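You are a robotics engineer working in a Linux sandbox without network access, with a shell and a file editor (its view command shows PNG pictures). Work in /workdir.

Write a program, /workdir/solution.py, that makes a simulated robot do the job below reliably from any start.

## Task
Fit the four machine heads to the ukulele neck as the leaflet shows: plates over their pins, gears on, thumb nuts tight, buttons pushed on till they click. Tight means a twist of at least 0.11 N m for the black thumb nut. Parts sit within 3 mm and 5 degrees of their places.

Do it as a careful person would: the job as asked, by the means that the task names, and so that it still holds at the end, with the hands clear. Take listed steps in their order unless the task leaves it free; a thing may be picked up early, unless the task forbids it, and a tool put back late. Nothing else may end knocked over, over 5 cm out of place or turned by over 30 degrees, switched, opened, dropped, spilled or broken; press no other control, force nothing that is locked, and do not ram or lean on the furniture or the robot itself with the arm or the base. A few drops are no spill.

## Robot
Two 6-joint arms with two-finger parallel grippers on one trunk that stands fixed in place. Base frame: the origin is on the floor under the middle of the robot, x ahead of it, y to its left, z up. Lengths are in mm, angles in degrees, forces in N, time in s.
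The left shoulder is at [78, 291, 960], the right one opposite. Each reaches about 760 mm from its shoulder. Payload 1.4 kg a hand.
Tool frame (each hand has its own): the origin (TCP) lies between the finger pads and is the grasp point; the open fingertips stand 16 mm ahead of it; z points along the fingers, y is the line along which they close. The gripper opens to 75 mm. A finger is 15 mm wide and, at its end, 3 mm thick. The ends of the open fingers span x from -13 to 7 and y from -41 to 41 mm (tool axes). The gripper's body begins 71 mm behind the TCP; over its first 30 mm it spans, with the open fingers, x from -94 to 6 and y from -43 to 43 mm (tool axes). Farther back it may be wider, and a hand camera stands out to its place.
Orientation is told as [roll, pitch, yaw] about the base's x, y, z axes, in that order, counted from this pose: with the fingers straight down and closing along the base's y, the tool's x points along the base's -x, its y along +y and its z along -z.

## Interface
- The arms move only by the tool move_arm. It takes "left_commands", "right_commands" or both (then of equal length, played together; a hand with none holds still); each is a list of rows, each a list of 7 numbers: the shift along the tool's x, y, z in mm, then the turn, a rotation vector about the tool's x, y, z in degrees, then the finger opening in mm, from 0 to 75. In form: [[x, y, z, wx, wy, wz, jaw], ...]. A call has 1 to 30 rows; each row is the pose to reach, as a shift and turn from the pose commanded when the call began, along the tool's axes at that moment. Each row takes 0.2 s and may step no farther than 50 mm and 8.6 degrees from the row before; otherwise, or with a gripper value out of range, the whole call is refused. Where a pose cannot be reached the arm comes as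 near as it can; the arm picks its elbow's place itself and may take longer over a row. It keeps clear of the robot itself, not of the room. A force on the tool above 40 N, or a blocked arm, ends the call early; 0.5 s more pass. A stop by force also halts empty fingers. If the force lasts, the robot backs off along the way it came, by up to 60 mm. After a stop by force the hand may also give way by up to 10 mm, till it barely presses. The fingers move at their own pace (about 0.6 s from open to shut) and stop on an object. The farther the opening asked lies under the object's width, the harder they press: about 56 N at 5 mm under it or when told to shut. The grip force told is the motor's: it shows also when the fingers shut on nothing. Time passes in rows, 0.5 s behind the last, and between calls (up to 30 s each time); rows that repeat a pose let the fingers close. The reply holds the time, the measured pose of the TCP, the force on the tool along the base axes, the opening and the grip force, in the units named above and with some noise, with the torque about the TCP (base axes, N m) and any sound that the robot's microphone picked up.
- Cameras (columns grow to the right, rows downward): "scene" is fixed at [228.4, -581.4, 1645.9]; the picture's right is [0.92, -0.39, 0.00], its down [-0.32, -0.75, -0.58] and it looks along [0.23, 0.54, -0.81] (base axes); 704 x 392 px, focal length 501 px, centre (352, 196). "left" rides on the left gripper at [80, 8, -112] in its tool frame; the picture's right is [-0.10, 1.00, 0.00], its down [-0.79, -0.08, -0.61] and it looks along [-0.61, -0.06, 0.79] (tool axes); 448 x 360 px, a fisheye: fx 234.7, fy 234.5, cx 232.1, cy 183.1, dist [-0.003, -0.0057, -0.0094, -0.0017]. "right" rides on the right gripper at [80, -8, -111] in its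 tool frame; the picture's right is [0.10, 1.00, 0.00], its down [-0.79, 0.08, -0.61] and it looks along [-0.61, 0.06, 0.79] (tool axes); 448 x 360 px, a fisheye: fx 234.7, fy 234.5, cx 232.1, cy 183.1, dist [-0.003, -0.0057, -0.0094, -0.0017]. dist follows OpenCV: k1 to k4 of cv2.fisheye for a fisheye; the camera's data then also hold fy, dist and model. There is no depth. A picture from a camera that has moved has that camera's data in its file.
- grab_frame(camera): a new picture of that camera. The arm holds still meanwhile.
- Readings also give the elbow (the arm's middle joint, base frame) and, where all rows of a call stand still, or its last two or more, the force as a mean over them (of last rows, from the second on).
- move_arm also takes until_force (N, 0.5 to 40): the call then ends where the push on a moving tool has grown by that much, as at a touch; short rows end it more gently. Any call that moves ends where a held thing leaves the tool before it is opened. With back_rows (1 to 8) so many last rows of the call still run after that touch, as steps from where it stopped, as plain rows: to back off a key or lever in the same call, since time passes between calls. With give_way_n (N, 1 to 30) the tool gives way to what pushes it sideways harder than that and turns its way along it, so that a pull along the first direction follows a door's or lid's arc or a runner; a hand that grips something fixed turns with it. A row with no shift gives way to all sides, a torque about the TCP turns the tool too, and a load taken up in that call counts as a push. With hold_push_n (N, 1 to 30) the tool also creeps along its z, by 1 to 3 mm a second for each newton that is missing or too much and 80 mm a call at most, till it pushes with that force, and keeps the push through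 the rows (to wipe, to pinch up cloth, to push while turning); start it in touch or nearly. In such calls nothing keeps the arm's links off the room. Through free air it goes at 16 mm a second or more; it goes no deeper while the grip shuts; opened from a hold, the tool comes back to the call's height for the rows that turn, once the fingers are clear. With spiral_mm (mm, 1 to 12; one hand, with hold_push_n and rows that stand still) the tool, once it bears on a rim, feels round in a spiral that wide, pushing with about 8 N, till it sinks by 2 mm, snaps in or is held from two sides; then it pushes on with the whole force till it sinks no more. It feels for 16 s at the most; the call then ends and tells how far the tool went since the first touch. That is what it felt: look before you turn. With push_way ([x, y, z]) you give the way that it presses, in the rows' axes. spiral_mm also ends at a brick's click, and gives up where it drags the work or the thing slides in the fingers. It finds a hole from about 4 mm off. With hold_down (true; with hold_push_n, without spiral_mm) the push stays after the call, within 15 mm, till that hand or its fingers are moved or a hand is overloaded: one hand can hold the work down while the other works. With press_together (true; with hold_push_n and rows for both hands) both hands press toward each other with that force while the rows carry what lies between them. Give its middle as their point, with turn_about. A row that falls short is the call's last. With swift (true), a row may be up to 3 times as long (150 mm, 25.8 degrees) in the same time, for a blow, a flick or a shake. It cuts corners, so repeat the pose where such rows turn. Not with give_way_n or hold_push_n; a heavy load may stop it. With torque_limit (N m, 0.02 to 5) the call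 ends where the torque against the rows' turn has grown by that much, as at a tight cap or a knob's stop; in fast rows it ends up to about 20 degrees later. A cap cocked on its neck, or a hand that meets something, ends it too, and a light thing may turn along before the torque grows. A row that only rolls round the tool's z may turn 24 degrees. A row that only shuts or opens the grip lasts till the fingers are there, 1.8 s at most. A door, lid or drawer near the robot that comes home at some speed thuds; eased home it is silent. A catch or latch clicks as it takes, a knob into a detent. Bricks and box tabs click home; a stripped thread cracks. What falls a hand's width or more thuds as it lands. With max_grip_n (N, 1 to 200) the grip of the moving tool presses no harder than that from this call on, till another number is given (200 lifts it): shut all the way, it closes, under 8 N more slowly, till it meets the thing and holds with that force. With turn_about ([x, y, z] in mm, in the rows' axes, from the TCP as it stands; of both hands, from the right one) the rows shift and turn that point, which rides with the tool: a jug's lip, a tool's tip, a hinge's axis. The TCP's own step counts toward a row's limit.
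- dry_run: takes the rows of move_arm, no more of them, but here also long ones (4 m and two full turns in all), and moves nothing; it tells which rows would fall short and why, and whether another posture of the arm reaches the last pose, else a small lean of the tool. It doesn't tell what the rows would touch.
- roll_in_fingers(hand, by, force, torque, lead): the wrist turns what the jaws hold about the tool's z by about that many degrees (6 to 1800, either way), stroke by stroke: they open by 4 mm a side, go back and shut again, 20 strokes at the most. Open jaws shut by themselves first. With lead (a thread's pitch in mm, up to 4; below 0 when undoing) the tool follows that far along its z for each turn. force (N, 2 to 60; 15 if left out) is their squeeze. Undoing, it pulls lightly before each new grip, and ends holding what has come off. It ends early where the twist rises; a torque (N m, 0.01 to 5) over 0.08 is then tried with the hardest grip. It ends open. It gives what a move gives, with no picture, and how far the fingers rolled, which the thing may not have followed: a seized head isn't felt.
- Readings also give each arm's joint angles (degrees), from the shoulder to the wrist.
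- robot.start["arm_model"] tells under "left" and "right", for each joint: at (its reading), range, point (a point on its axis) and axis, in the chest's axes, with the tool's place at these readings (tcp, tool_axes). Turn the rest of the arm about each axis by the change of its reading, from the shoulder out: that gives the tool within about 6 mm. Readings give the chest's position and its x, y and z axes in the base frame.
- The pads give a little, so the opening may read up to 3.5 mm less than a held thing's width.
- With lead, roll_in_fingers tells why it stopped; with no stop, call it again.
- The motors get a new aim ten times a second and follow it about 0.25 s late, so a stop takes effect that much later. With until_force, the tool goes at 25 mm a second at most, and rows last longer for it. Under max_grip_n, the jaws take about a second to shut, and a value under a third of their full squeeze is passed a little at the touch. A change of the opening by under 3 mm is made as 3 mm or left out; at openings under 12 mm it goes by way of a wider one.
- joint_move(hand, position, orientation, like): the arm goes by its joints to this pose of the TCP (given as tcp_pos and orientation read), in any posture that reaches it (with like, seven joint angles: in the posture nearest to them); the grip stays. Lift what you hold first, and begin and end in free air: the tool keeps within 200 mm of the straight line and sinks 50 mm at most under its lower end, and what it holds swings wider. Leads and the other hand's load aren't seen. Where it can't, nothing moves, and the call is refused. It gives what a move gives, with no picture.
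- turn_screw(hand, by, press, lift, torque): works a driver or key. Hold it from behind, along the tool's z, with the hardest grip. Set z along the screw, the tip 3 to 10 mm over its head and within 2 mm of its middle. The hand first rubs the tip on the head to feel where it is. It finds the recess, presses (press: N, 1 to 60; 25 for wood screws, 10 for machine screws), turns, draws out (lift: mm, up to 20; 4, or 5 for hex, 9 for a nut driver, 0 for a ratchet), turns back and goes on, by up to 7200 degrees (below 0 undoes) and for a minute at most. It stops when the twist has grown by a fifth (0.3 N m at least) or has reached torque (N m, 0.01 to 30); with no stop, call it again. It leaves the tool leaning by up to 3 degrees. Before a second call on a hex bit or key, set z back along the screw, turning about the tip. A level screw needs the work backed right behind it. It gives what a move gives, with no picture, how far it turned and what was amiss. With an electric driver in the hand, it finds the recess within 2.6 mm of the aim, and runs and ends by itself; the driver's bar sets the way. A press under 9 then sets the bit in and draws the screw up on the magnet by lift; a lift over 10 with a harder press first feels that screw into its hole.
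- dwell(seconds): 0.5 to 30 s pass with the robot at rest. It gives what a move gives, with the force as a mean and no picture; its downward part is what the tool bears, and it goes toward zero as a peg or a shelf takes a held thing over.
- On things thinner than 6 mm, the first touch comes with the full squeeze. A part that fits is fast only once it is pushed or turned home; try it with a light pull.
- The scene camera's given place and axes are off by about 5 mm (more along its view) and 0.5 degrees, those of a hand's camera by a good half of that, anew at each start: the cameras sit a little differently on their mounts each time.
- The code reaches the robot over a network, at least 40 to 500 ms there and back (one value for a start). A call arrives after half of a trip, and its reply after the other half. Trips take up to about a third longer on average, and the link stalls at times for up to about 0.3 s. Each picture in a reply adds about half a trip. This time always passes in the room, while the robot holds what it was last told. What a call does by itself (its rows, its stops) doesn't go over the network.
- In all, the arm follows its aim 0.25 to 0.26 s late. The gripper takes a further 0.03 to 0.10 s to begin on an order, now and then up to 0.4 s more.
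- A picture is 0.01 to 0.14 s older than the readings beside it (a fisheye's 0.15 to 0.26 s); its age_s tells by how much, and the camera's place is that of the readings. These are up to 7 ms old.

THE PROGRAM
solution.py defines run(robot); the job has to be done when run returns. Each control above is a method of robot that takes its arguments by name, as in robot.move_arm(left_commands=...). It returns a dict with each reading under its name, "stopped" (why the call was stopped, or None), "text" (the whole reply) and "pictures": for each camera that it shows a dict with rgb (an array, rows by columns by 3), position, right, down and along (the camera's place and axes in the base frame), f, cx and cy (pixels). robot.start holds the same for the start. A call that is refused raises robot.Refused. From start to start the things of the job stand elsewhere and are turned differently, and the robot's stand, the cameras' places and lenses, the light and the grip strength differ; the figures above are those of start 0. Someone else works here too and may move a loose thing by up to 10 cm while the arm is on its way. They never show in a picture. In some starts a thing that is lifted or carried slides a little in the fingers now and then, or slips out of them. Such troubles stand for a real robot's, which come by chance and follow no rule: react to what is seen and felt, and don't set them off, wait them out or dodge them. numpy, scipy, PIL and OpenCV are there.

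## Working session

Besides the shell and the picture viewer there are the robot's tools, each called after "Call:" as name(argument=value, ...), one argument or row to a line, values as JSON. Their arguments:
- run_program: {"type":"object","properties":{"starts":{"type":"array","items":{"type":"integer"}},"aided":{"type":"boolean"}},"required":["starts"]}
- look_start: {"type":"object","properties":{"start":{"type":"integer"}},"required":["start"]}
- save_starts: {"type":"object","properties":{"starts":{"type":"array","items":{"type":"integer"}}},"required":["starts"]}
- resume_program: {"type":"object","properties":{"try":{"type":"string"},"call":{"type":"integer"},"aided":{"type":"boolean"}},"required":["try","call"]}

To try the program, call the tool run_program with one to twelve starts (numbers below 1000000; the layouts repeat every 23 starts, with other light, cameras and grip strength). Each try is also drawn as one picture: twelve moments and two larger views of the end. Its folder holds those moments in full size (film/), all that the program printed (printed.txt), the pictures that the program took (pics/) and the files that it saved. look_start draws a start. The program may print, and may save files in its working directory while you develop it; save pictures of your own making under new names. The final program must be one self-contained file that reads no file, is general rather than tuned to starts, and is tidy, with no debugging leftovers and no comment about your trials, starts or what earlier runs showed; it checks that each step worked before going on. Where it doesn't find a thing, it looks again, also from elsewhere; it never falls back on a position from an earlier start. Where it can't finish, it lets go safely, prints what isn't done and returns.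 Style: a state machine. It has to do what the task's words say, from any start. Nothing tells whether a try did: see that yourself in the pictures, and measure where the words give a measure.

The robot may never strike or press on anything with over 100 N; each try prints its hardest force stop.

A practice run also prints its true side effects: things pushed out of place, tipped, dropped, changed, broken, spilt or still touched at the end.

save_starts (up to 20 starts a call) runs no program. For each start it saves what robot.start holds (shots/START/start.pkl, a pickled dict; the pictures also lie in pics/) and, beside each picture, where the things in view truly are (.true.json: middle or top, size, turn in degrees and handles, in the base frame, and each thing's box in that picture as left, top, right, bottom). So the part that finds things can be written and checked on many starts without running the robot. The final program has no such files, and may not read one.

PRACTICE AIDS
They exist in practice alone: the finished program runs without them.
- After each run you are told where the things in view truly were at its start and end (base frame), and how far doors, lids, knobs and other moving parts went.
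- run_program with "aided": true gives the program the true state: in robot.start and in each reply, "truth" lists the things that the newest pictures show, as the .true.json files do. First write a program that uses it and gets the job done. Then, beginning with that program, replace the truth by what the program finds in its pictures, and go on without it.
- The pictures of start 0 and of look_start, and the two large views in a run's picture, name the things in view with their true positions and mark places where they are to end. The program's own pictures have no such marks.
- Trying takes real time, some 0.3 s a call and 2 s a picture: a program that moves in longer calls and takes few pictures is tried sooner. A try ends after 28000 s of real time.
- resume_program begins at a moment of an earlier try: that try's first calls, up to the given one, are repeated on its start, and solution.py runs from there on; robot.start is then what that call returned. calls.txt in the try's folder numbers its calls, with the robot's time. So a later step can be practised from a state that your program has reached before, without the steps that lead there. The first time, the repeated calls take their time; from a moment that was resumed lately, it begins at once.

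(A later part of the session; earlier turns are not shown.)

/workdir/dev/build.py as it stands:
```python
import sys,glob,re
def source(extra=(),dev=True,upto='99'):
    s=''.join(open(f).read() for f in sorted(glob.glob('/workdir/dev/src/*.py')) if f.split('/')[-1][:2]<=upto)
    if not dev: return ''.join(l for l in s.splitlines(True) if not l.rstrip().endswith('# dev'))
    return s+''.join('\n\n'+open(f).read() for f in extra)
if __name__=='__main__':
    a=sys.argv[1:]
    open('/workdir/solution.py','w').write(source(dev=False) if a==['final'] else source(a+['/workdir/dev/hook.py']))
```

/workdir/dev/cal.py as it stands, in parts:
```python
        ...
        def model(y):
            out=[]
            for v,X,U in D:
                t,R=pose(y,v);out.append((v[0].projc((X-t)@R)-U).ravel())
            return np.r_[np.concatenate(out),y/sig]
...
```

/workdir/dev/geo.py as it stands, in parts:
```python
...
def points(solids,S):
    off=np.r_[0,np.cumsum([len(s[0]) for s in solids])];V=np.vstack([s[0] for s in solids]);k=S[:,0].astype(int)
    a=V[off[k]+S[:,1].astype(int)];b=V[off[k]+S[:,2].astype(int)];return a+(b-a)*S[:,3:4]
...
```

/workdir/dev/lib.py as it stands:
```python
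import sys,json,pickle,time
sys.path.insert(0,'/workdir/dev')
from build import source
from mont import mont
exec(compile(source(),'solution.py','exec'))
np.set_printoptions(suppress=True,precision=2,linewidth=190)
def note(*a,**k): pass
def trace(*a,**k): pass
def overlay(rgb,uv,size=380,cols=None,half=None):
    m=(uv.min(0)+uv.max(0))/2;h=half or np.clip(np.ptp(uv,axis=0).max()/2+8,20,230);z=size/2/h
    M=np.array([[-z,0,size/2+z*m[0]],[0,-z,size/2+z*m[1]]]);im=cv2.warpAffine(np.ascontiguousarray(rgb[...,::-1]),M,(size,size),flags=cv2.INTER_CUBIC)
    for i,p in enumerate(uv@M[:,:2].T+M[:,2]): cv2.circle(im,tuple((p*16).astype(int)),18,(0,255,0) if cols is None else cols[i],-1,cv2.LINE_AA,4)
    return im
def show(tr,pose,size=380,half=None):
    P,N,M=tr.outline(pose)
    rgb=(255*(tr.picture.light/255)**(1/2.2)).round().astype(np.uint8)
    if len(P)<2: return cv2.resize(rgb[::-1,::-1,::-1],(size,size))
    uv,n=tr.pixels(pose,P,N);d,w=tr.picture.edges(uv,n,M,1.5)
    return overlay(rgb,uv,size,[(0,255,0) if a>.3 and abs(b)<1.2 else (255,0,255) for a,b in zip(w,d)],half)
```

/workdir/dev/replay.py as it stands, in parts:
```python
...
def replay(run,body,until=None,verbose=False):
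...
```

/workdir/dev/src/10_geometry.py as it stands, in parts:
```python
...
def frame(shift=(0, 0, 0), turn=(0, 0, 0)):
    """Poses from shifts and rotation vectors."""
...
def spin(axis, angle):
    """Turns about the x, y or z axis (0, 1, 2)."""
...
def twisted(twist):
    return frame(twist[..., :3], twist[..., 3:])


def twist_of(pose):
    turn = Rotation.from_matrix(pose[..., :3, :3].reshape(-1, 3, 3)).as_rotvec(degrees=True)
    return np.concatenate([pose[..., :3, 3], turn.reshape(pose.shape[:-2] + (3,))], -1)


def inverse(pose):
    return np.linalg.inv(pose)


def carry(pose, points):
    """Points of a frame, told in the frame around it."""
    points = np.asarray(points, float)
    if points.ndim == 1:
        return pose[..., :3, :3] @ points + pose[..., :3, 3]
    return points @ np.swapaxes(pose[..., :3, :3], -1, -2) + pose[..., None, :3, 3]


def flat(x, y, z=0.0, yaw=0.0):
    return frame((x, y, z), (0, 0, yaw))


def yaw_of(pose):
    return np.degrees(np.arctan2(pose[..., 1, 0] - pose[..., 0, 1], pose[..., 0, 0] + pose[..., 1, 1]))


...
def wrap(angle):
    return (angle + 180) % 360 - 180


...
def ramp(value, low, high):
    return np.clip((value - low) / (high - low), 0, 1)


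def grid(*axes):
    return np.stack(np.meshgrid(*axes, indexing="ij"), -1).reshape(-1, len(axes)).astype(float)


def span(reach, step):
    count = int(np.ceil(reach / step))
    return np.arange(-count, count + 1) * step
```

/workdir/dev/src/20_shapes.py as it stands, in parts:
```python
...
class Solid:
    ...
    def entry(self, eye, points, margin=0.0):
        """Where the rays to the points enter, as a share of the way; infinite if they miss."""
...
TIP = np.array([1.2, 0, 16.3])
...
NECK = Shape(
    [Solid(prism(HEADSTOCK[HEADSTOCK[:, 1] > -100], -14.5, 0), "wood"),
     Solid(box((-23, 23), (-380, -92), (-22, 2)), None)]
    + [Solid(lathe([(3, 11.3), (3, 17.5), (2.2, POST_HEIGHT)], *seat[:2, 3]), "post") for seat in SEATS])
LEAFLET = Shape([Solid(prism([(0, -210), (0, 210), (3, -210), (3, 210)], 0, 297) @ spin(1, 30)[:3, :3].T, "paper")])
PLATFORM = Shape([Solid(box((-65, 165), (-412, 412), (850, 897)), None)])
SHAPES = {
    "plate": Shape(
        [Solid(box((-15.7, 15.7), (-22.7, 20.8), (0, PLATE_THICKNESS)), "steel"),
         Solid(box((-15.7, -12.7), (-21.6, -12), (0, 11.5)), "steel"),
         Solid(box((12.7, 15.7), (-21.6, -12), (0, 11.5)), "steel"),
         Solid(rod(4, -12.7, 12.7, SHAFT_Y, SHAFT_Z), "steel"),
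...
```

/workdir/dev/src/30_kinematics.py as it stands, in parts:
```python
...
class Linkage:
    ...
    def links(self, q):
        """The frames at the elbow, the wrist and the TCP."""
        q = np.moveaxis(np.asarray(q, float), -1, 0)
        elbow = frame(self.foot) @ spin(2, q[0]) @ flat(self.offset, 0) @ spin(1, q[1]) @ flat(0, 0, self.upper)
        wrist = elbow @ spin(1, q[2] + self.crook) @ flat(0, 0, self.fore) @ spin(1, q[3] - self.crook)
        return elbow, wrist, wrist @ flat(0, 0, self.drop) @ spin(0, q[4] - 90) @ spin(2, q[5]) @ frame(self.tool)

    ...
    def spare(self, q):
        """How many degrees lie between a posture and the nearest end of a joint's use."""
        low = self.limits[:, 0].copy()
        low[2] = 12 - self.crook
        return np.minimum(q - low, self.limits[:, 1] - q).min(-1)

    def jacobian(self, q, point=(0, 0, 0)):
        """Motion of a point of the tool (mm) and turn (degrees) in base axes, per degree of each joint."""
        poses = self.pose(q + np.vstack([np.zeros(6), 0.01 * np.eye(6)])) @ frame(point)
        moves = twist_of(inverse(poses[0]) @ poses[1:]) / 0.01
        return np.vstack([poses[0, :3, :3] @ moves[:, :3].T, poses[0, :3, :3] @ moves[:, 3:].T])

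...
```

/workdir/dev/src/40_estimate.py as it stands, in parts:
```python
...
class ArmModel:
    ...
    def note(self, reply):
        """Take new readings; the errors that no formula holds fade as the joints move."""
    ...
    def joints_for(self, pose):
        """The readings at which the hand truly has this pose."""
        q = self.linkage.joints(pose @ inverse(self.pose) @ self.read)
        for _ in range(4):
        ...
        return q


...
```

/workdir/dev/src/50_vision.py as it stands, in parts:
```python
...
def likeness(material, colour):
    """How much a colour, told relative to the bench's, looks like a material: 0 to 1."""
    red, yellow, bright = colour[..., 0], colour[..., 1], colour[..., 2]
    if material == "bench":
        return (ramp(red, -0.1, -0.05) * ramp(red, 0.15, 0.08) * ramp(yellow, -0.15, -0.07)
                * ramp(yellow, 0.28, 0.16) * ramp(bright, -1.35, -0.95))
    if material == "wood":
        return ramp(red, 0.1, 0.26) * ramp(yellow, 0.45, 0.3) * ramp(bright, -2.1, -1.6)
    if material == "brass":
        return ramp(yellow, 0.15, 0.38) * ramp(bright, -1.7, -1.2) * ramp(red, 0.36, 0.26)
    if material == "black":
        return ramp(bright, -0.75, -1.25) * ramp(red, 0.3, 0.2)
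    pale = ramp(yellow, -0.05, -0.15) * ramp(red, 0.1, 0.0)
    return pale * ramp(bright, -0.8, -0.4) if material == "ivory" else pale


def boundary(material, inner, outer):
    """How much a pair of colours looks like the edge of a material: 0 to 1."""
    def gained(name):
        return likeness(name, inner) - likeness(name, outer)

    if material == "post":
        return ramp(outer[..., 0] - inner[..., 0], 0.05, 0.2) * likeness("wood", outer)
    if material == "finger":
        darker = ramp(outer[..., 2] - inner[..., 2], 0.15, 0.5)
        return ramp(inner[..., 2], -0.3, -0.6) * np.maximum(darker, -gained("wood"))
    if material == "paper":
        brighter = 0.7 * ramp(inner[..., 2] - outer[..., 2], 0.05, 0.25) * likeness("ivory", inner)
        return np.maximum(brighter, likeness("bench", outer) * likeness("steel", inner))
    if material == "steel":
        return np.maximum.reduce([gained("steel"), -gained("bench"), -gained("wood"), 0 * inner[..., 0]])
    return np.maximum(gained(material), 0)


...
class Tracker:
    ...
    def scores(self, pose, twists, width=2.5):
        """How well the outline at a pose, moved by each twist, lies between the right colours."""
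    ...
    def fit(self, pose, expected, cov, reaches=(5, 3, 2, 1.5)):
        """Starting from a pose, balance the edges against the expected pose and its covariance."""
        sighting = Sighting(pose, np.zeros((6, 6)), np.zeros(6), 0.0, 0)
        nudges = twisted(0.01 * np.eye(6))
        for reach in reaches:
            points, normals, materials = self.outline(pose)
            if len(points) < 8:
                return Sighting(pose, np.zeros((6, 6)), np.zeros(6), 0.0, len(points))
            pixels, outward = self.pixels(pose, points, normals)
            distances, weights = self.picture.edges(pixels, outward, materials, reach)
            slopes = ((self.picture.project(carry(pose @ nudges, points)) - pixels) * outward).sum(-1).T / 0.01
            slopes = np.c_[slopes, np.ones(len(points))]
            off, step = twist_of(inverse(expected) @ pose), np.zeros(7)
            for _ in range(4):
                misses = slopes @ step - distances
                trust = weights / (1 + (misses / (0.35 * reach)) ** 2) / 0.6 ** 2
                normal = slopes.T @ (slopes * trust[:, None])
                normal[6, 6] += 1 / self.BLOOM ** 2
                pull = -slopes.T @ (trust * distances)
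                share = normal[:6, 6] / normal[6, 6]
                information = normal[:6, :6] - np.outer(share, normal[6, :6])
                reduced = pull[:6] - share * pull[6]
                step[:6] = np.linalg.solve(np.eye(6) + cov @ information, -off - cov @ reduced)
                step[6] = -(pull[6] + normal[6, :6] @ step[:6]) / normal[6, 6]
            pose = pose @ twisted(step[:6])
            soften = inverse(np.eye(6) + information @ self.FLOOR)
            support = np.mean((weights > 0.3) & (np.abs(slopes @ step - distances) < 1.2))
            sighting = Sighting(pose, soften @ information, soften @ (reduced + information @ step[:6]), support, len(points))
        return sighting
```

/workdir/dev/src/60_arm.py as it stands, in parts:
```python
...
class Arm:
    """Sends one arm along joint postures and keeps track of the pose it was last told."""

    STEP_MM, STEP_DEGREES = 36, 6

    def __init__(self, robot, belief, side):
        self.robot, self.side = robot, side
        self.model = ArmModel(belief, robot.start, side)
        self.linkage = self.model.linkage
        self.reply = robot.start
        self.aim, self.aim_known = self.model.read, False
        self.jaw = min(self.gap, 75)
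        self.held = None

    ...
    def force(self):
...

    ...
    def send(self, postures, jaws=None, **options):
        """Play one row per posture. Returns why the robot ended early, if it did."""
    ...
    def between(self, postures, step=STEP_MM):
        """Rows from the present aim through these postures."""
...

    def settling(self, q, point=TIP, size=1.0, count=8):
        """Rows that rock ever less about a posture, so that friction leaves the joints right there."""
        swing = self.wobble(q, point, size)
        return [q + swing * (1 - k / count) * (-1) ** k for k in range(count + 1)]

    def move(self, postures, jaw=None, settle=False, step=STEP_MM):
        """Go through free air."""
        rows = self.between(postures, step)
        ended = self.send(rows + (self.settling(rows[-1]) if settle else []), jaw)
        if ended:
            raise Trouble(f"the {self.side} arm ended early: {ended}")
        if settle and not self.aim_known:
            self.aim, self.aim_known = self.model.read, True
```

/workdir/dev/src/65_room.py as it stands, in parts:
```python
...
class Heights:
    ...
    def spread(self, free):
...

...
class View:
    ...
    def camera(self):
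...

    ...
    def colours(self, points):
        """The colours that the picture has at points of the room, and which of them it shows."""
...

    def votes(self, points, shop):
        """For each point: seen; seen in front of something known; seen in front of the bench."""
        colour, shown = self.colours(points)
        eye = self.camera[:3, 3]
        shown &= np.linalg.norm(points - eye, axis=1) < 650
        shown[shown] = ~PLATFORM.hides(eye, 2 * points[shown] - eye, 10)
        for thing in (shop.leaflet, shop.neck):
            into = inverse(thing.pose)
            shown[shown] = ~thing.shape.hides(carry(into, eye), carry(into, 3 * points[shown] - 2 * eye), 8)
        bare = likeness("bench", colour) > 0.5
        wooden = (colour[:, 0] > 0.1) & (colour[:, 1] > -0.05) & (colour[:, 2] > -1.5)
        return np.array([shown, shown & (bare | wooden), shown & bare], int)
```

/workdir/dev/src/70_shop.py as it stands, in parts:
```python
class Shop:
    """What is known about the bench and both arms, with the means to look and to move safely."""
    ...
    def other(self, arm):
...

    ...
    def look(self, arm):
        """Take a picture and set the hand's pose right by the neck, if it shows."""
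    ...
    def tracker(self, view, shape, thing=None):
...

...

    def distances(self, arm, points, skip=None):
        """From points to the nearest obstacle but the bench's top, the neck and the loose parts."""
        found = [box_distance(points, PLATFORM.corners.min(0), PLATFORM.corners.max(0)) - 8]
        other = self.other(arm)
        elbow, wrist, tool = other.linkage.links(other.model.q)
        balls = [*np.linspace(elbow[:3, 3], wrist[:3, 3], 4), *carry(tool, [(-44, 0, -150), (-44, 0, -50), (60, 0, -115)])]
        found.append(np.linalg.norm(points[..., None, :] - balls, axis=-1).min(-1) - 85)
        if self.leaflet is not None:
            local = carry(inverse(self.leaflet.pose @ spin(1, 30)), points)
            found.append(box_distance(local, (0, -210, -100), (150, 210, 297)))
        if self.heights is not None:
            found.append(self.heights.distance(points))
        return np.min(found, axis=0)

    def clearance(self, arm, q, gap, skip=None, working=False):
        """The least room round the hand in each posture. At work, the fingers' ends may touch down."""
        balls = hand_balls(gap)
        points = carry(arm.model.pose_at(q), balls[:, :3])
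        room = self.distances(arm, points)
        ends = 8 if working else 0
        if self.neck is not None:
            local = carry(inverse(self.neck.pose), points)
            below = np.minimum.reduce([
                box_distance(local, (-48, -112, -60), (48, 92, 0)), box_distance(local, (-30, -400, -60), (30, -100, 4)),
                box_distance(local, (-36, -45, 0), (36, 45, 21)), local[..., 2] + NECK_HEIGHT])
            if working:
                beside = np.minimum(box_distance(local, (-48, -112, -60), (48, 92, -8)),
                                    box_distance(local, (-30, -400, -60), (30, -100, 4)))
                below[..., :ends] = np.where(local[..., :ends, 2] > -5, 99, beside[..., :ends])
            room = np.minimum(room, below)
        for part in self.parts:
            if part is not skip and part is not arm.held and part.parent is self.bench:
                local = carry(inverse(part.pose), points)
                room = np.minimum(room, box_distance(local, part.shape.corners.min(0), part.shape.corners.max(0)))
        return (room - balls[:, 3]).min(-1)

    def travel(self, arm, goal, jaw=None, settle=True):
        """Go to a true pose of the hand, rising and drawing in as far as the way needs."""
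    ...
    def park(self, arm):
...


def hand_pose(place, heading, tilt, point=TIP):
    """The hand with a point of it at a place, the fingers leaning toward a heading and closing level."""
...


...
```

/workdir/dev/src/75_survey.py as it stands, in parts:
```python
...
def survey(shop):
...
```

View /workdir/out/m.png

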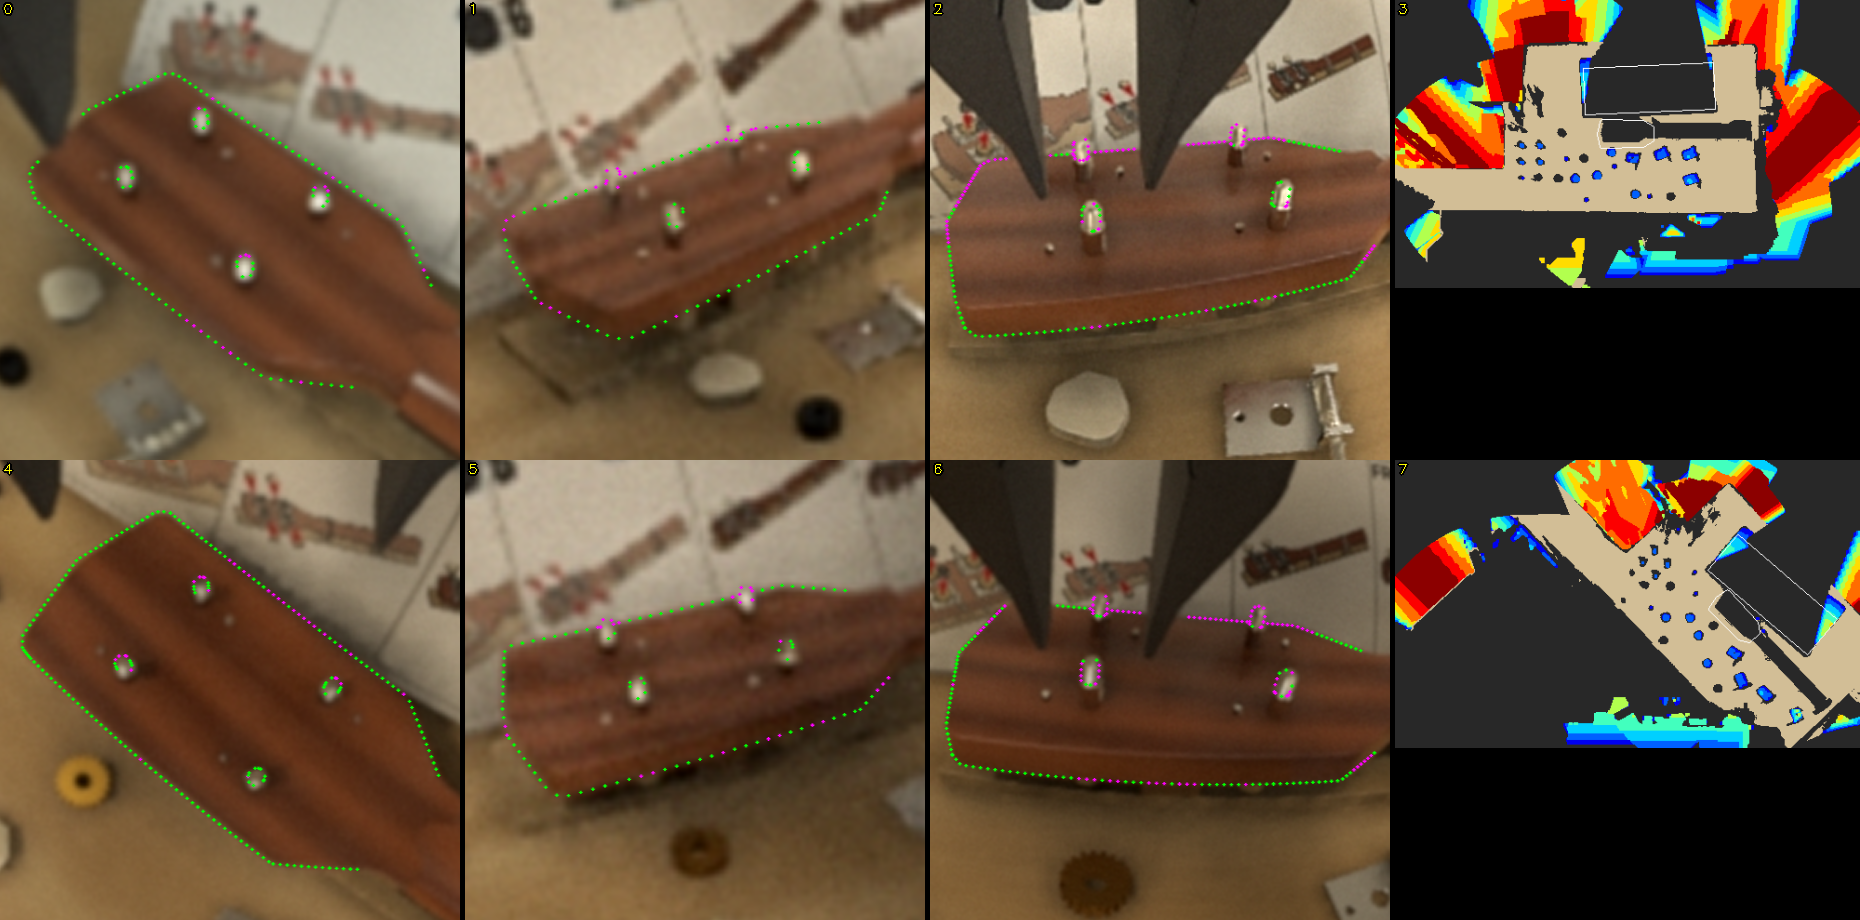

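```bash
cd /workdir && python3 - <<'E'
def sub(p,*pairs):
    p='/workdir/dev/src/'+p;s=open(p).read()
    for a,b in zip(pairs[::2],pairs[1::2]):
        assert s.count(a)==1,(p,a,s.count(a));s=s.replace(a,b)
    open(p,'w').write(s)
open('/workdir/dev/ed.py','w').write('''def sub(p,*pairs):
    import glob
    p=glob.glob('/workdir/dev/src/'+p+'*')[0];s=open(p).read()
    for a,b in zip(pairs[::2],pairs[1::2]):
        assert s.count(a)==1,(p,a,s.count(a));s=s.replace(a,b)
    open(p,'w').write(s)
def cut(p,a,b,new):
    import glob
    p=glob.glob('/workdir/dev/src/'+p+'*')[0];s=open(p).read()
    assert s.count(a)==1,(p,a,s.count(a));i=s.index(a);j=s.index(b,i+1) if b else len(s)
    open(p,'w').write(s[:i]+new+s[j:])
''')
sub('50_vision.py','''    if material == "finger":''','''    if material == "wood":
        return likeness("wood", inner) * np.maximum(1 - likeness("wood", outer), ramp(inner[..., 0] - outer[..., 0], 0.07, 0.17))
    if material == "finger":''',
'support = np.mean((weights > 0.3) & (np.abs(slopes @ step - distances) < 1.2))','''agree = (weights > 0.3) & (np.abs(slopes @ step - distances) < 1.2)
            support = agree.sum() / max((agree | (materials != "post")).sum(), 1)''')
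sub('60_arm.py','self.aim, self.aim_known = self.model.read, False\n        self.jaw','self.aim, self.settled = self.model.read, 0\n        self.jaw',
'self.aim, self.aim_known = self.model.read, False\n                return','self.aim, self.settled = self.model.read, 0\n                return',
'''        if settle and not self.aim_known:
            self.aim, self.aim_known = self.model.read, True
''','''        if settle:
            self.settled += 1
            self.aim = self.aim @ twisted(twist_of(inverse(self.aim) @ self.model.read) / min(self.settled, 4))
''','size=1.0, count=8','size=1.0, count=10',
'''    STEP_MM, STEP_DEGREES = 36, 6
''','''    STEP_MM, STEP_DEGREES = 36, 6
    STIFFNESS = np.array([80, 80, 80, 10, 10, 10])
''','''    def settling(''','''    def strain(self, q, point, force):
        """How far beyond a posture to aim for a point of the tool to exert a force."""
        return np.degrees(np.degrees(force @ self.linkage.jacobian(q, point)[:3]) / 1000 / self.STIFFNESS)

    def settling(''')
sub('70_shop.py','''        room = self.distances(arm, points)
''','''        room = self.distances(arm, points)
        shoulder = carry(frame(arm.linkage.foot) @ spin(2, q[..., 0]), (arm.linkage.offset, 0, 0))
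        elbow = arm.linkage.links(q)[0][..., :3, 3]
        for share, radius in ((-0.1, 75), (0.25, 55), (0.5, 50)):
            room = np.minimum(room, np.linalg.norm(points - (shoulder + share * (elbow - shoulder))[..., None, :], axis=-1) - radius)
''','def distances(self, arm, points, skip=None)','def distances(self, arm, points)')
E
cat > dev/src/73_parts.py <<'E'


# ------------------------------------------------------------------------------- finding parts

@dataclass
class Find:
    """A part that the pictures show on the bench."""
    kind: str
    pose: np.ndarray
    support: float

    @property
    def middle(self):
        return carry(self.pose, SHAPES[self.kind].middle)


# For each kind: the radius that it fills on the bench and the ring round it that it leaves free.
BLOBS = {"plate": (14, 30, 36), "gear": (9, 16, 21), "nut": (7, 14, 19), "button": (10, 18, 23)}


def blobs(shop, views, kind, centre, reach):
    """Places on the bench where the views have a patch of this kind's colour and size, best first."""
    steps = span(reach + 40, 2.0)
    cells = grid(centre[0] + steps, centre[1] + steps, [shop.bench.pose[2, 3] + (2 if kind == "plate" else 5)])
    total, count = np.zeros((2, len(cells)), np.float32)
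    for view in views:
        near = np.flatnonzero(np.linalg.norm(cells - view.camera[:3, 3], axis=1) < 600)
        colour, shown = view.colours(cells[near])
        weight = shown * view.unscreened(cells[near], shop) * (300 / np.linalg.norm(cells[near] - view.camera[:3, 3], axis=1)) ** 4
        if kind == "plate":
            total[near] += weight * (1 - likeness("bench", colour)) * ramp(colour[:, 1], 0.08, -0.02)
        else:
            total[near] += weight * likeness(SHAPES[kind].solids[0].material, colour)
        count[near] += weight
    share = (total / (count + 0.01)).reshape(len(steps), -1)
    inner, low, high = BLOBS[kind]
    radii = np.linalg.norm(grid(span(high, 2.0), span(high, 2.0)), axis=1).reshape(len(span(high, 2.0)), -1)
    disc, ring = radii <= inner, (radii >= low) & (radii <= high)
    merit = cv2.filter2D(share, -1, (disc / disc.sum() - ring / ring.sum()).astype(np.float32))
    peaks = np.flatnonzero((merit > 0.4) & (merit == cv2.dilate(merit, np.ones((inner + 1, inner + 1), np.uint8))))
    peaks = peaks[np.abs(cells[peaks, :2] - centre[:2]).max(1) <= reach]
    return cells[peaks[np.argsort(-merit.ravel()[peaks])][:14]]


def identify(shop, views, kind, place, skip=None):
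    """Fit a kind's shape near a place in the nearest views that show it."""
    shape = SHAPES[kind]
    views = [view for view in views if view.colours(place[None])[1][0] and view.unscreened(place[None], shop)[0]]
    views = sorted(views, key=lambda view: np.linalg.norm(view.camera[:3, 3] - place))[:4]
    trackers = [(shop.tracker(view, shape, skip), inverse(view.camera)) for view in views]
    shifts = np.pad(grid(span(5, 1.7), span(5, 1.7)), ((0, 0), (0, 4)))
    trials = []
    for yaw in range(0, 360, 10) if kind in ("plate", "button") else [0]:
        pose = flat(*place[:2], shop.bench.pose[2, 3], yaw)
        merit = sum((tracker.scores(into @ pose, shifts, 2.0) for tracker, into in trackers[:2]), np.zeros(len(shifts)))
        trials.append((merit.max(), pose @ twisted(shifts[merit.argmax()])))
    finds = []
    for _, pose in sorted(trials, key=lambda trial: -trial[0])[:5]:
        cov = np.diag(np.square([2.5, 2.5, 0.5, 0.1, 0.1, 8 if len(trials) > 1 else 0]))
        sightings = [(tracker.fit(into @ pose, into @ pose, cov, (3, 2, 1.5)), into) for tracker, into in trackers]
        sightings = [(sighting, inverse(into) @ sighting.pose) for sighting, into in sightings if sighting.count >= 12]
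        if sightings:
            weights = np.array([sighting.count for sighting, _ in sightings]) ** 2
            twist = np.average([twist_of(inverse(pose) @ seen) for _, seen in sightings], axis=0, weights=weights)
            support = np.average([sighting.support for sighting, _ in sightings], weights=weights)
            finds.append(Find(kind, pose @ twisted(twist * (1, 1, 0, 0, 0, 1)), support))
    return max(finds, key=lambda find: find.support, default=Find(kind, flat(*place), 0.0))


def detect(shop, views, kinds, centre, reach, skip=None):
    """The parts that the views show round a place, the surest first, no two in one spot."""
    finds = [identify(shop, views, kind, place, skip) for kind in kinds for place in blobs(shop, views, kind, centre, reach)]
    kept = []
    for find in sorted(finds, key=lambda find: -find.support):
        if find.support > 0.3 and all(np.linalg.norm(find.middle - other.middle) > 22 for other in kept):
            kept.append(find)
    return kept
E
python3 - <<'E'
import sys;sys.path.insert(0,'/workdir/dev')
from ed import *
cut('65','    def votes(',None,'''    def unscreened(self, points, shop, beyond=1.0):
        """Which rays to the points, drawn out that many times, miss the platform, the neck and the leaflet."""
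        eye = self.camera[:3, 3]
        free = np.ones(len(points), bool)
        for shape, pose in ((PLATFORM, np.eye(4)), (NECK, shop.neck.pose), (LEAFLET, shop.leaflet.pose)):
            into = inverse(pose)
            for solid in shape.solids[:2]:
                free[free] = solid.entry(carry(into, eye), carry(into, points[free]), 6 if shape is LEAFLET else 2) > beyond
        return free

    def votes(self, points, shop):
        """For each point: seen; seen in front of the bench or the floor; seen in front of the bench."""
        colour, shown = self.colours(points)
        shown &= np.linalg.norm(points - self.camera[:3, 3], axis=1) < 650
        shown[shown] = self.unscreened(points[shown], shop, 3)
        bare = likeness("bench", colour) > 0.5
        floor = (colour[:, 0] > 0.1) & (colour[:, 1] > 0.15)
        return np.array([shown, shown & (bare | floor), shown & bare], int)
''')
E
cat > dev/t1.py <<'E'
from replay import *
def truth(s):
    th={}
    for c in ['scene','left','right']:
        for t in json.load(open(f'shots/{s%23}/pics/000_{c}.true.json'))['things']: th[(t['name'].split()[-1].replace('head','plate'),tuple(t['centre']))]=t
    return th
if __name__=='__main__':
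  for run in sys.argv[1:]:
    r,T=replay(run,lambda r:survey(Shop(r)));shop=r.shop;t=time.time()
    F=detect(shop,shop.survey,SHAPES,shop.neck.pose[:3,3],480);TT=truth(int(r.dir.split('start')[-1]));print(run,'time',time.time()-t,'bench',shop.bench.pose[2,3])
    for f in F:
        k=min(TT,key=lambda k:np.linalg.norm(f.middle[:2]-k[1][:2]));d=f.middle[:2]-k[1][:2]
        ok=np.linalg.norm(d)<15 and k[0]==f.kind
        print('  ',f.kind,round(f.support,2),*((d,round(wrap(yaw_of(f.pose)-TT[k]['turn']-90)) if f.kind in('plate','button') else '') if ok else ('FALSE',f.middle[:2].round())),end=';')
    print()
E
python3 -c "
import json;print(json.load(open('/workdir/shots/0/pics/000_scene.true.json'))['things'][0])"
cat > dev/x_survey.py <<'E'
def run(robot):
    shop=Shop(robot); survey(shop)
    arm=min(shop.arms,key=lambda arm: np.linalg.norm(arm.linkage.foot - shop.neck.pose[:3, 3]))
    shop.park(shop.other(arm));H=shop.heights
    room=H.spread(H.bare).ravel();r=np.linalg.norm(H.cells-arm.linkage.foot[:2],axis=1)
    c=H.cells[np.argmax(np.minimum(room,45)-.1*abs(r-400)-.03*np.linalg.norm(H.cells-shop.neck.pose[:2,3],axis=1))]
    spot=np.r_[c,shop.bench.pose[2,3]];b=np.degrees(np.arctan2(*(c-arm.linkage.foot[:2])[::-1]));ny=yaw_of(shop.neck.pose)
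    def low(): 
        P=carry(arm.pose,[(6.5,0,16.3),(-4,0,16.3)]);return P[:,2].min()
    for nm,P,az,tilts in (('neck',shop.neck.pose[:3,3],ny,(20,35,45)),('bench',spot,b,(-15,0,15,30))):
      for tilt in tilts:
        G=lambda dz:hand_pose(P+(0,0,dz+5.3*abs(np.sin(np.radians(tilt)))),az,tilt)
        if arm.linkage.spare(arm.model.joints_for(G(35)))<3 or shop.clearance(arm,arm.model.joints_for(G(0)),15,working=True)<5: continue
        shop.travel(arm,G(35),15);shop.look(arm);out=[]
        for dz in (-2,-5):
            q=arm.model.joints_for(G(dz));arm.send(arm.between([q],8)+arm.settling(q,size=.7,count=6));out.append(low()-P[2])
        shop.look(arm);note('TOUCH',nm,tilt,np.array(out),low()-(shop.neck if nm=='neck' else shop.bench).pose[2,3],arm.force)
        if tilt==15:
            q0=arm.model.q
            for F in ((0,0,-4),(0,0,-10),(3,0,-10),(-3,0,-10),(0,3,-10),(0,-3,-10),(0,0,-15),(5,0,-15),(0,0,-4)):
                F=carry(spin(2,az),F);q=q0+arm.strain(q0,TIP,F)
                e=arm.send(arm.between([q],5)+arm.settling(q,size=.7,count=6)+[q]);note('PUSH',F,arm.force,arm.model.q-q0,arm.model.q-q,e)
                if e:break
        arm.move([arm.model.joints_for(G(35))],15)
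E
python3 dev/build.py dev/x_survey.py; sed -i "s/\['turn'\]/['turn_deg']/" dev/t1.py
```

```text
{'name': 'machine head', 'centre': [460.0, -7.0, 746.0], 'size': [44.0, 13.0, 56.0], 'yaw': -80.0, 'tilt': 90, 'foot_top_z': [740.0, 753.0], 'box': [340, 193, 363, 215]}
```

Call:
run_program(
  starts=[16,5],
)

```text
start 16: the program ran to its end; ended at 187 s after 61 calls; force stops 0; side effects: none; picture: runs/013_start16/film.png
truly, at the start (base frame, mm): machine head middle [363.0, -50.0, 746.0], turned -76.0 degrees; brass gear middle [251.0, -148.0, 744.0], turned -23.0 degrees; machine head middle [326.0, -129.0, 746.0], turned -92.0 degrees; brass gear middle [362.0, 30.0, 744.0], turned 28.0 degrees; machine head middle [269.0, -256.0, 746.0], turned -70.0 degrees; machine head middle [323.0, -339.0, 746.0], turned -66.0 degrees; brass gear middle [314.0, 179.0, 744.0], turned -84.0 degrees; black thumb nut middle [520.0, 162.0, 745.0], turned -112.0 degrees; tuning button middle [264.0, 141.0, 744.0], turned -50.0 degrees; black thumb nut middle [387.0, 144.0, 745.0], turned -149.0 degrees; tuning button middle [246.0, 82.0, 744.0], turned -130.0 degrees; black thumb nut middle [387.0, -232.0, 745.0], turned -15.0 degrees; tuning button middle [299.0, -19.0, 744.0], turned -92.0 degrees; black thumb nut middle [320.0, 100.0, 745.0], turned 127.0 degrees; tuning button middle [277.0, -73.0, 744.0], turned -84.0 degrees; lamp jewel middle [302.0, 230.0, 751.0], turned -90.0 degrees
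truly, at the end (base frame, mm): machine head middle [363.0, -50.0, 746.0], turned -76.0 degrees; brass gear middle [251.0, -148.0, 744.0], turned -23.0 degrees; machine head middle [326.0, -129.0, 746.0], turned -92.0 degrees; brass gear middle [362.0, 30.0, 744.0], turned 28.0 degrees; machine head middle [269.0, -256.0, 746.0], turned -70.0 degrees; brass gear middle [671.0, 148.0, 744.0], turned -24.0 degrees; machine head middle [323.0, -339.0, 746.0], turned -66.0 degrees; brass gear middle [314.0, 179.0, 744.0], turned -84.0 degrees; black thumb nut middle [520.0, 162.0, 745.0], turned -112.0 degrees; tuning button middle [264.0, 141.0, 744.0], turned -50.0 degrees; black thumb nut middle [387.0, 144.0, 745.0], turned -149.0 degrees; tuning button middle [246.0, 82.0, 744.0], turned -130.0 degrees; black thumb nut middle [387.0, -232.0, 745.0], turned -15.0 degrees; tuning button middle [299.0, -19.0, 744.0], turned -92.0 degrees; black thumb nut middle [320.0, 100.0, 745.0], turned 127.0 degrees; tuning button middle [277.0, -73.0, 744.0], turned -84.0 degrees
[2 t=5]   see fingers ok sup 0.85 n 100 sur 1.5 [-3.37 -0.95  0.75  0.07 -0.31  0.  ]
[4 t=10]   see fingers ok sup 0.98 n 102 sur 1.3 [ 2.16  1.52 -0.58 -0.08 -0.2  -0.02]
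[6 t=16]   see fingers ok sup 0.97 n 100 sur 0.6 [-0.02 -0.04  0.18  0.08 -0.13 -0.02]
[8 t=21]   see fingers ok sup 0.99 n 102 sur 0.6 [ 0.02  0.02  0.01  0.07 -0.16  0.02]
[8 t=21] neck 0.68451905 436.0 -46.0 780.0 0
[11 t=30]   see neck ok sup 0.94 n 176 sur 0.9 [ 8.05  3.32  8.8  -1.54 -0.51  0.52]
[13 t=36]   see neck ok sup 0.92 n 106 sur 0.6 [ 1.18  2.51 -1.14  0.27  0.18  0.13]
[15 t=41]   see neck ok sup 0.98 n 136 sur 0.3 [-0.04 -0.61 -0.05 -0.02 -0.01 -0.08]
[18 t=51]   see neck ok sup 0.86 n 174 sur 0.6 [-6.75 -3.17 -0.55 -0.28  1.32  0.61]
[20 t=57]   see neck ok sup 0.84 n 98 sur 0.9 [ 1.05 -2.22 -3.04 -0.21  0.49 -0.04]
[22 t=62]   see neck ok sup 0.82 n 134 sur 1.2 [-0.09 -0.21 -2.08 -0.18  0.26 -0.3 ]
[22 t=62] leaflet [  86. -100.    6.] 233.42621
[24 t=68]   see neck ok sup 0.75 n 228 sur 2.5 [ 2.63  0.09 -2.39 -0.13 -0.05  0.41]
[27 t=77]   see neck ok sup 0.89 n 214 sur 1.4 [ 0.07  1.42 -0.29 -0.47  0.69 -0.3 ]
[29 t=83]   see neck NO sup 0.80 n 25 sur 1.7 [-1.77  2.86 -2.42  0.3   0.16  0.08]
[31 t=89]   see neck NO sup 0.86 n 29 sur 1.9 [ 2.49 -3.85  2.04 -0.43 -0.37 -0.01]
[33 t=96]   see neck NO sup 0.91 n 34 sur 1.2 [-2.19  1.26 -1.92  0.15  0.26  0.02]
[35 t=102]   see neck ok sup 0.95 n 145 sur 1.1 [-0.13 -0.41  0.   -0.27  0.25  0.05]
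[37 t=109]   see neck NO sup 0.91 n 33 sur 0.8 [-2.72  0.71 -1.09  0.05  0.12 -0.06]
[40 t=118]   see neck ok sup 0.81 n 216 sur 2.6 [ 2.15 -0.37 -1.97  0.58  0.25  0.31]
[43 t=127]   see neck ok sup 0.98 n 198 sur 1.3 [-1.18  1.04 -0.23  0.7   0.11 -0.1 ]
[50 t=148]   see neck ok sup 0.99 n 99 sur 0.9 [ 0.38  0.31  0.18  0.19 -0.12 -0.06]
[57 t=178]   see neck ok sup 0.93 n 209 sur 0.7 [0.05 0.06 0.44 0.01 0.11 0.02]
[60 t=184]   see neck ok sup 0.86 n 189 sur 1.5 [-0.35 -0.77  0.42 -0.03  0.05 -0.11]
[60 t=184] TOUCH neck 20 [1.92 1.83] 1.34 [-0.2  0.5  3.3]






























cpu 7

start 5: the program ran to its end; ended at 206 s after 66 calls; force stops 0; side effects: none; picture: runs/013_start5/film.png
truly, at the start (base frame, mm): machine head middle [402.0, -129.0, 746.0], turned -80.0 degrees; brass gear middle [442.0, 82.0, 744.0], turned 167.0 degrees; machine head middle [412.0, -198.0, 746.0], turned -98.0 degrees; brass gear middle [542.0, 181.0, 744.0], turned 44.0 degrees; machine head middle [470.0, -276.0, 746.0], turned -74.0 degrees; brass gear middle [323.0, -77.0, 744.0], turned -177.0 degrees; machine head middle [362.0, -348.0, 746.0], turned -106.0 degrees; brass gear middle [345.0, -219.0, 744.0], turned 4.0 degrees; black thumb nut middle [558.0, 242.0, 745.0], turned -59.0 degrees; tuning button middle [411.0, 130.0, 744.0], turned -89.0 degrees; black thumb nut middle [469.0, 130.0, 745.0], turned 45.0 degrees; tuning button middle [443.0, 16.0, 744.0], turned -102.0 degrees; tuning button middle [342.0, 9.0, 744.0], turned -117.0 degrees; black thumb nut middle [608.0, 138.0, 745.0], turned 107.0 degrees; tuning button middle [407.0, -53.0, 744.0], turned -89.0 degrees; fuse cap middle [402.0, 288.0, 749.0], turned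 -90.0 degrees
truly, at the end (base frame, mm): machine head middle [402.0, -129.0, 746.0], turned -80.0 degrees; brass gear middle [442.0, 82.0, 744.0], turned 167.0 degrees; machine head middle [412.0, -198.0, 746.0], turned -98.0 degrees; brass gear middle [542.0, 181.0, 744.0], turned 44.0 degrees; machine head middle [470.0, -276.0, 746.0], turned -74.0 degrees; brass gear middle [323.0, -77.0, 744.0], turned -177.0 degrees; machine head middle [362.0, -348.0, 746.0], turned -106.0 degrees; brass gear middle [345.0, -219.0, 744.0], turned 4.0 degrees; black thumb nut middle [558.0, 242.0, 745.0], turned -59.0 degrees; tuning button middle [411.0, 130.0, 744.0], turned -89.0 degrees; black thumb nut middle [469.0, 130.0, 745.0], turned 45.0 degrees; tuning button middle [443.0, 16.0, 744.0], turned -102.0 degrees; tuning button middle [342.0, 9.0, 744.0], turned -117.0 degrees; black thumb nut middle [608.0, 138.0, 745.0], turned 107.0 degrees; tuning button middle [407.0, -53.0, 744.0], turned -89.0 degrees; machine head leaflet middle [749.0, -119.0, 873.0], turned -90.0 degrees
[2 t=4]   see fingers ok sup 0.87 n 98 sur 1.4 [-1.49 -1.26  2.93  0.04 -0.07  0.08]
[4 t=9]   see fingers ok sup 0.74 n 102 sur 2.1 [ 3.44 -3.09 -1.75  0.35 -0.1  -0.02]
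[6 t=15]   see fingers ok sup 1.00 n 98 sur 0.3 [ 0.05 -0.   -0.   -0.03 -0.05 -0.01]
[8 t=21]   see fingers ok sup 1.00 n 104 sur 0.8 [ 0.02 -0.05 -0.22 -0.03 -0.2  -0.14]
[8 t=21] neck 0.55094475 472.0 -82.0 840.0 0
[11 t=30]   see neck ok sup 0.86 n 138 sur 3.2 [ 63.09  46.99 -47.75   0.93  -0.96   0.34]
[13 t=36]   see neck ok sup 0.97 n 106 sur 2.4 [  3.5   -2.94 -16.77  -1.32   1.16  -0.06]
[15 t=42]   see neck ok sup 0.96 n 137 sur 1.1 [ 1.85  0.99 -0.03  0.04 -0.2   0.32]
[18 t=52]   see neck ok sup 0.83 n 168 sur 1.3 [13.88 -7.66 12.5  -1.82 -3.41  0.88]
[20 t=58]   see neck ok sup 0.91 n 103 sur 1.0 [-0.92 -1.81  0.54  0.42 -0.41 -0.05]
[22 t=63]   see neck ok sup 0.74 n 133 sur 0.7 [-0.06 -0.32 -1.07 -0.02  0.14 -0.12]
[22 t=63] leaflet [110. -76.   0.] 245.13774
[24 t=70]   see neck ok sup 0.72 n 211 sur 1.5 [ 0.02  2.27  1.71 -0.09 -0.06 -0.05]
[26 t=77]   see neck ok sup 0.69 n 219 sur 1.8 [ 2.6  -1.41  0.23  0.85 -0.17 -0.18]
[29 t=86]   see neck ok sup 0.96 n 51 sur 1.1 [-2.1  -1.23 -1.28  0.02  0.23 -0.28]
[33 t=101]   see neck ok sup 0.94 n 92 sur 0.5 [ 0.03 -0.41  0.24  0.01 -0.12 -0.11]
[37 t=115]   see neck ok sup 0.96 n 126 sur 0.5 [-0.16 -0.22 -0.11 -0.16  0.03  0.09]
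[40 t=127]   see neck ok sup 0.97 n 216 sur 4.2 [ 3.89  2.59 -1.83  0.36  0.87  0.67]
[42 t=133]   see neck ok sup 0.65 n 212 sur 0.7 [ 0.59  1.26 -0.98 -0.04  0.1   0.05]
[48 t=153]   see neck NO sup 1.00 n 10 sur 0.1 [-0.44  0.15 -0.1   0.    0.02  0.02]
[50 t=160]   see neck ok sup 0.81 n 75 sur 1.1 [ 1.69 -0.03  0.67  0.02 -0.25  0.17]
[56 t=184]   see neck ok sup 0.82 n 210 sur 1.9 [-0.39  0.74  0.54 -0.03  0.42  0.05]
[59 t=191]   see neck ok sup 0.91 n 186 sur 1.0 [-0.4   0.15 -0.34 -0.04  0.16 -0.07]
[59 t=191] TOUCH neck 20 [1.86 1.76] 1.35 [-0.1  0.8  1.6]
[62 t=197]   see neck ok sup 0.88 n 215 sur 1.2 [-0.73  0.87 -0.08  0.07  0.18  0.03]
[65 t=204]   see neck ok sup 0.53 n 204 sur 1.3 [-0.47  0.59 -0.36  0.01  0.16  0.05]
[65 t=204] TOUCH neck 35 [2.48 2.32] 1.84 [-0.9 -0.9  2.2]






























cpu 6
```

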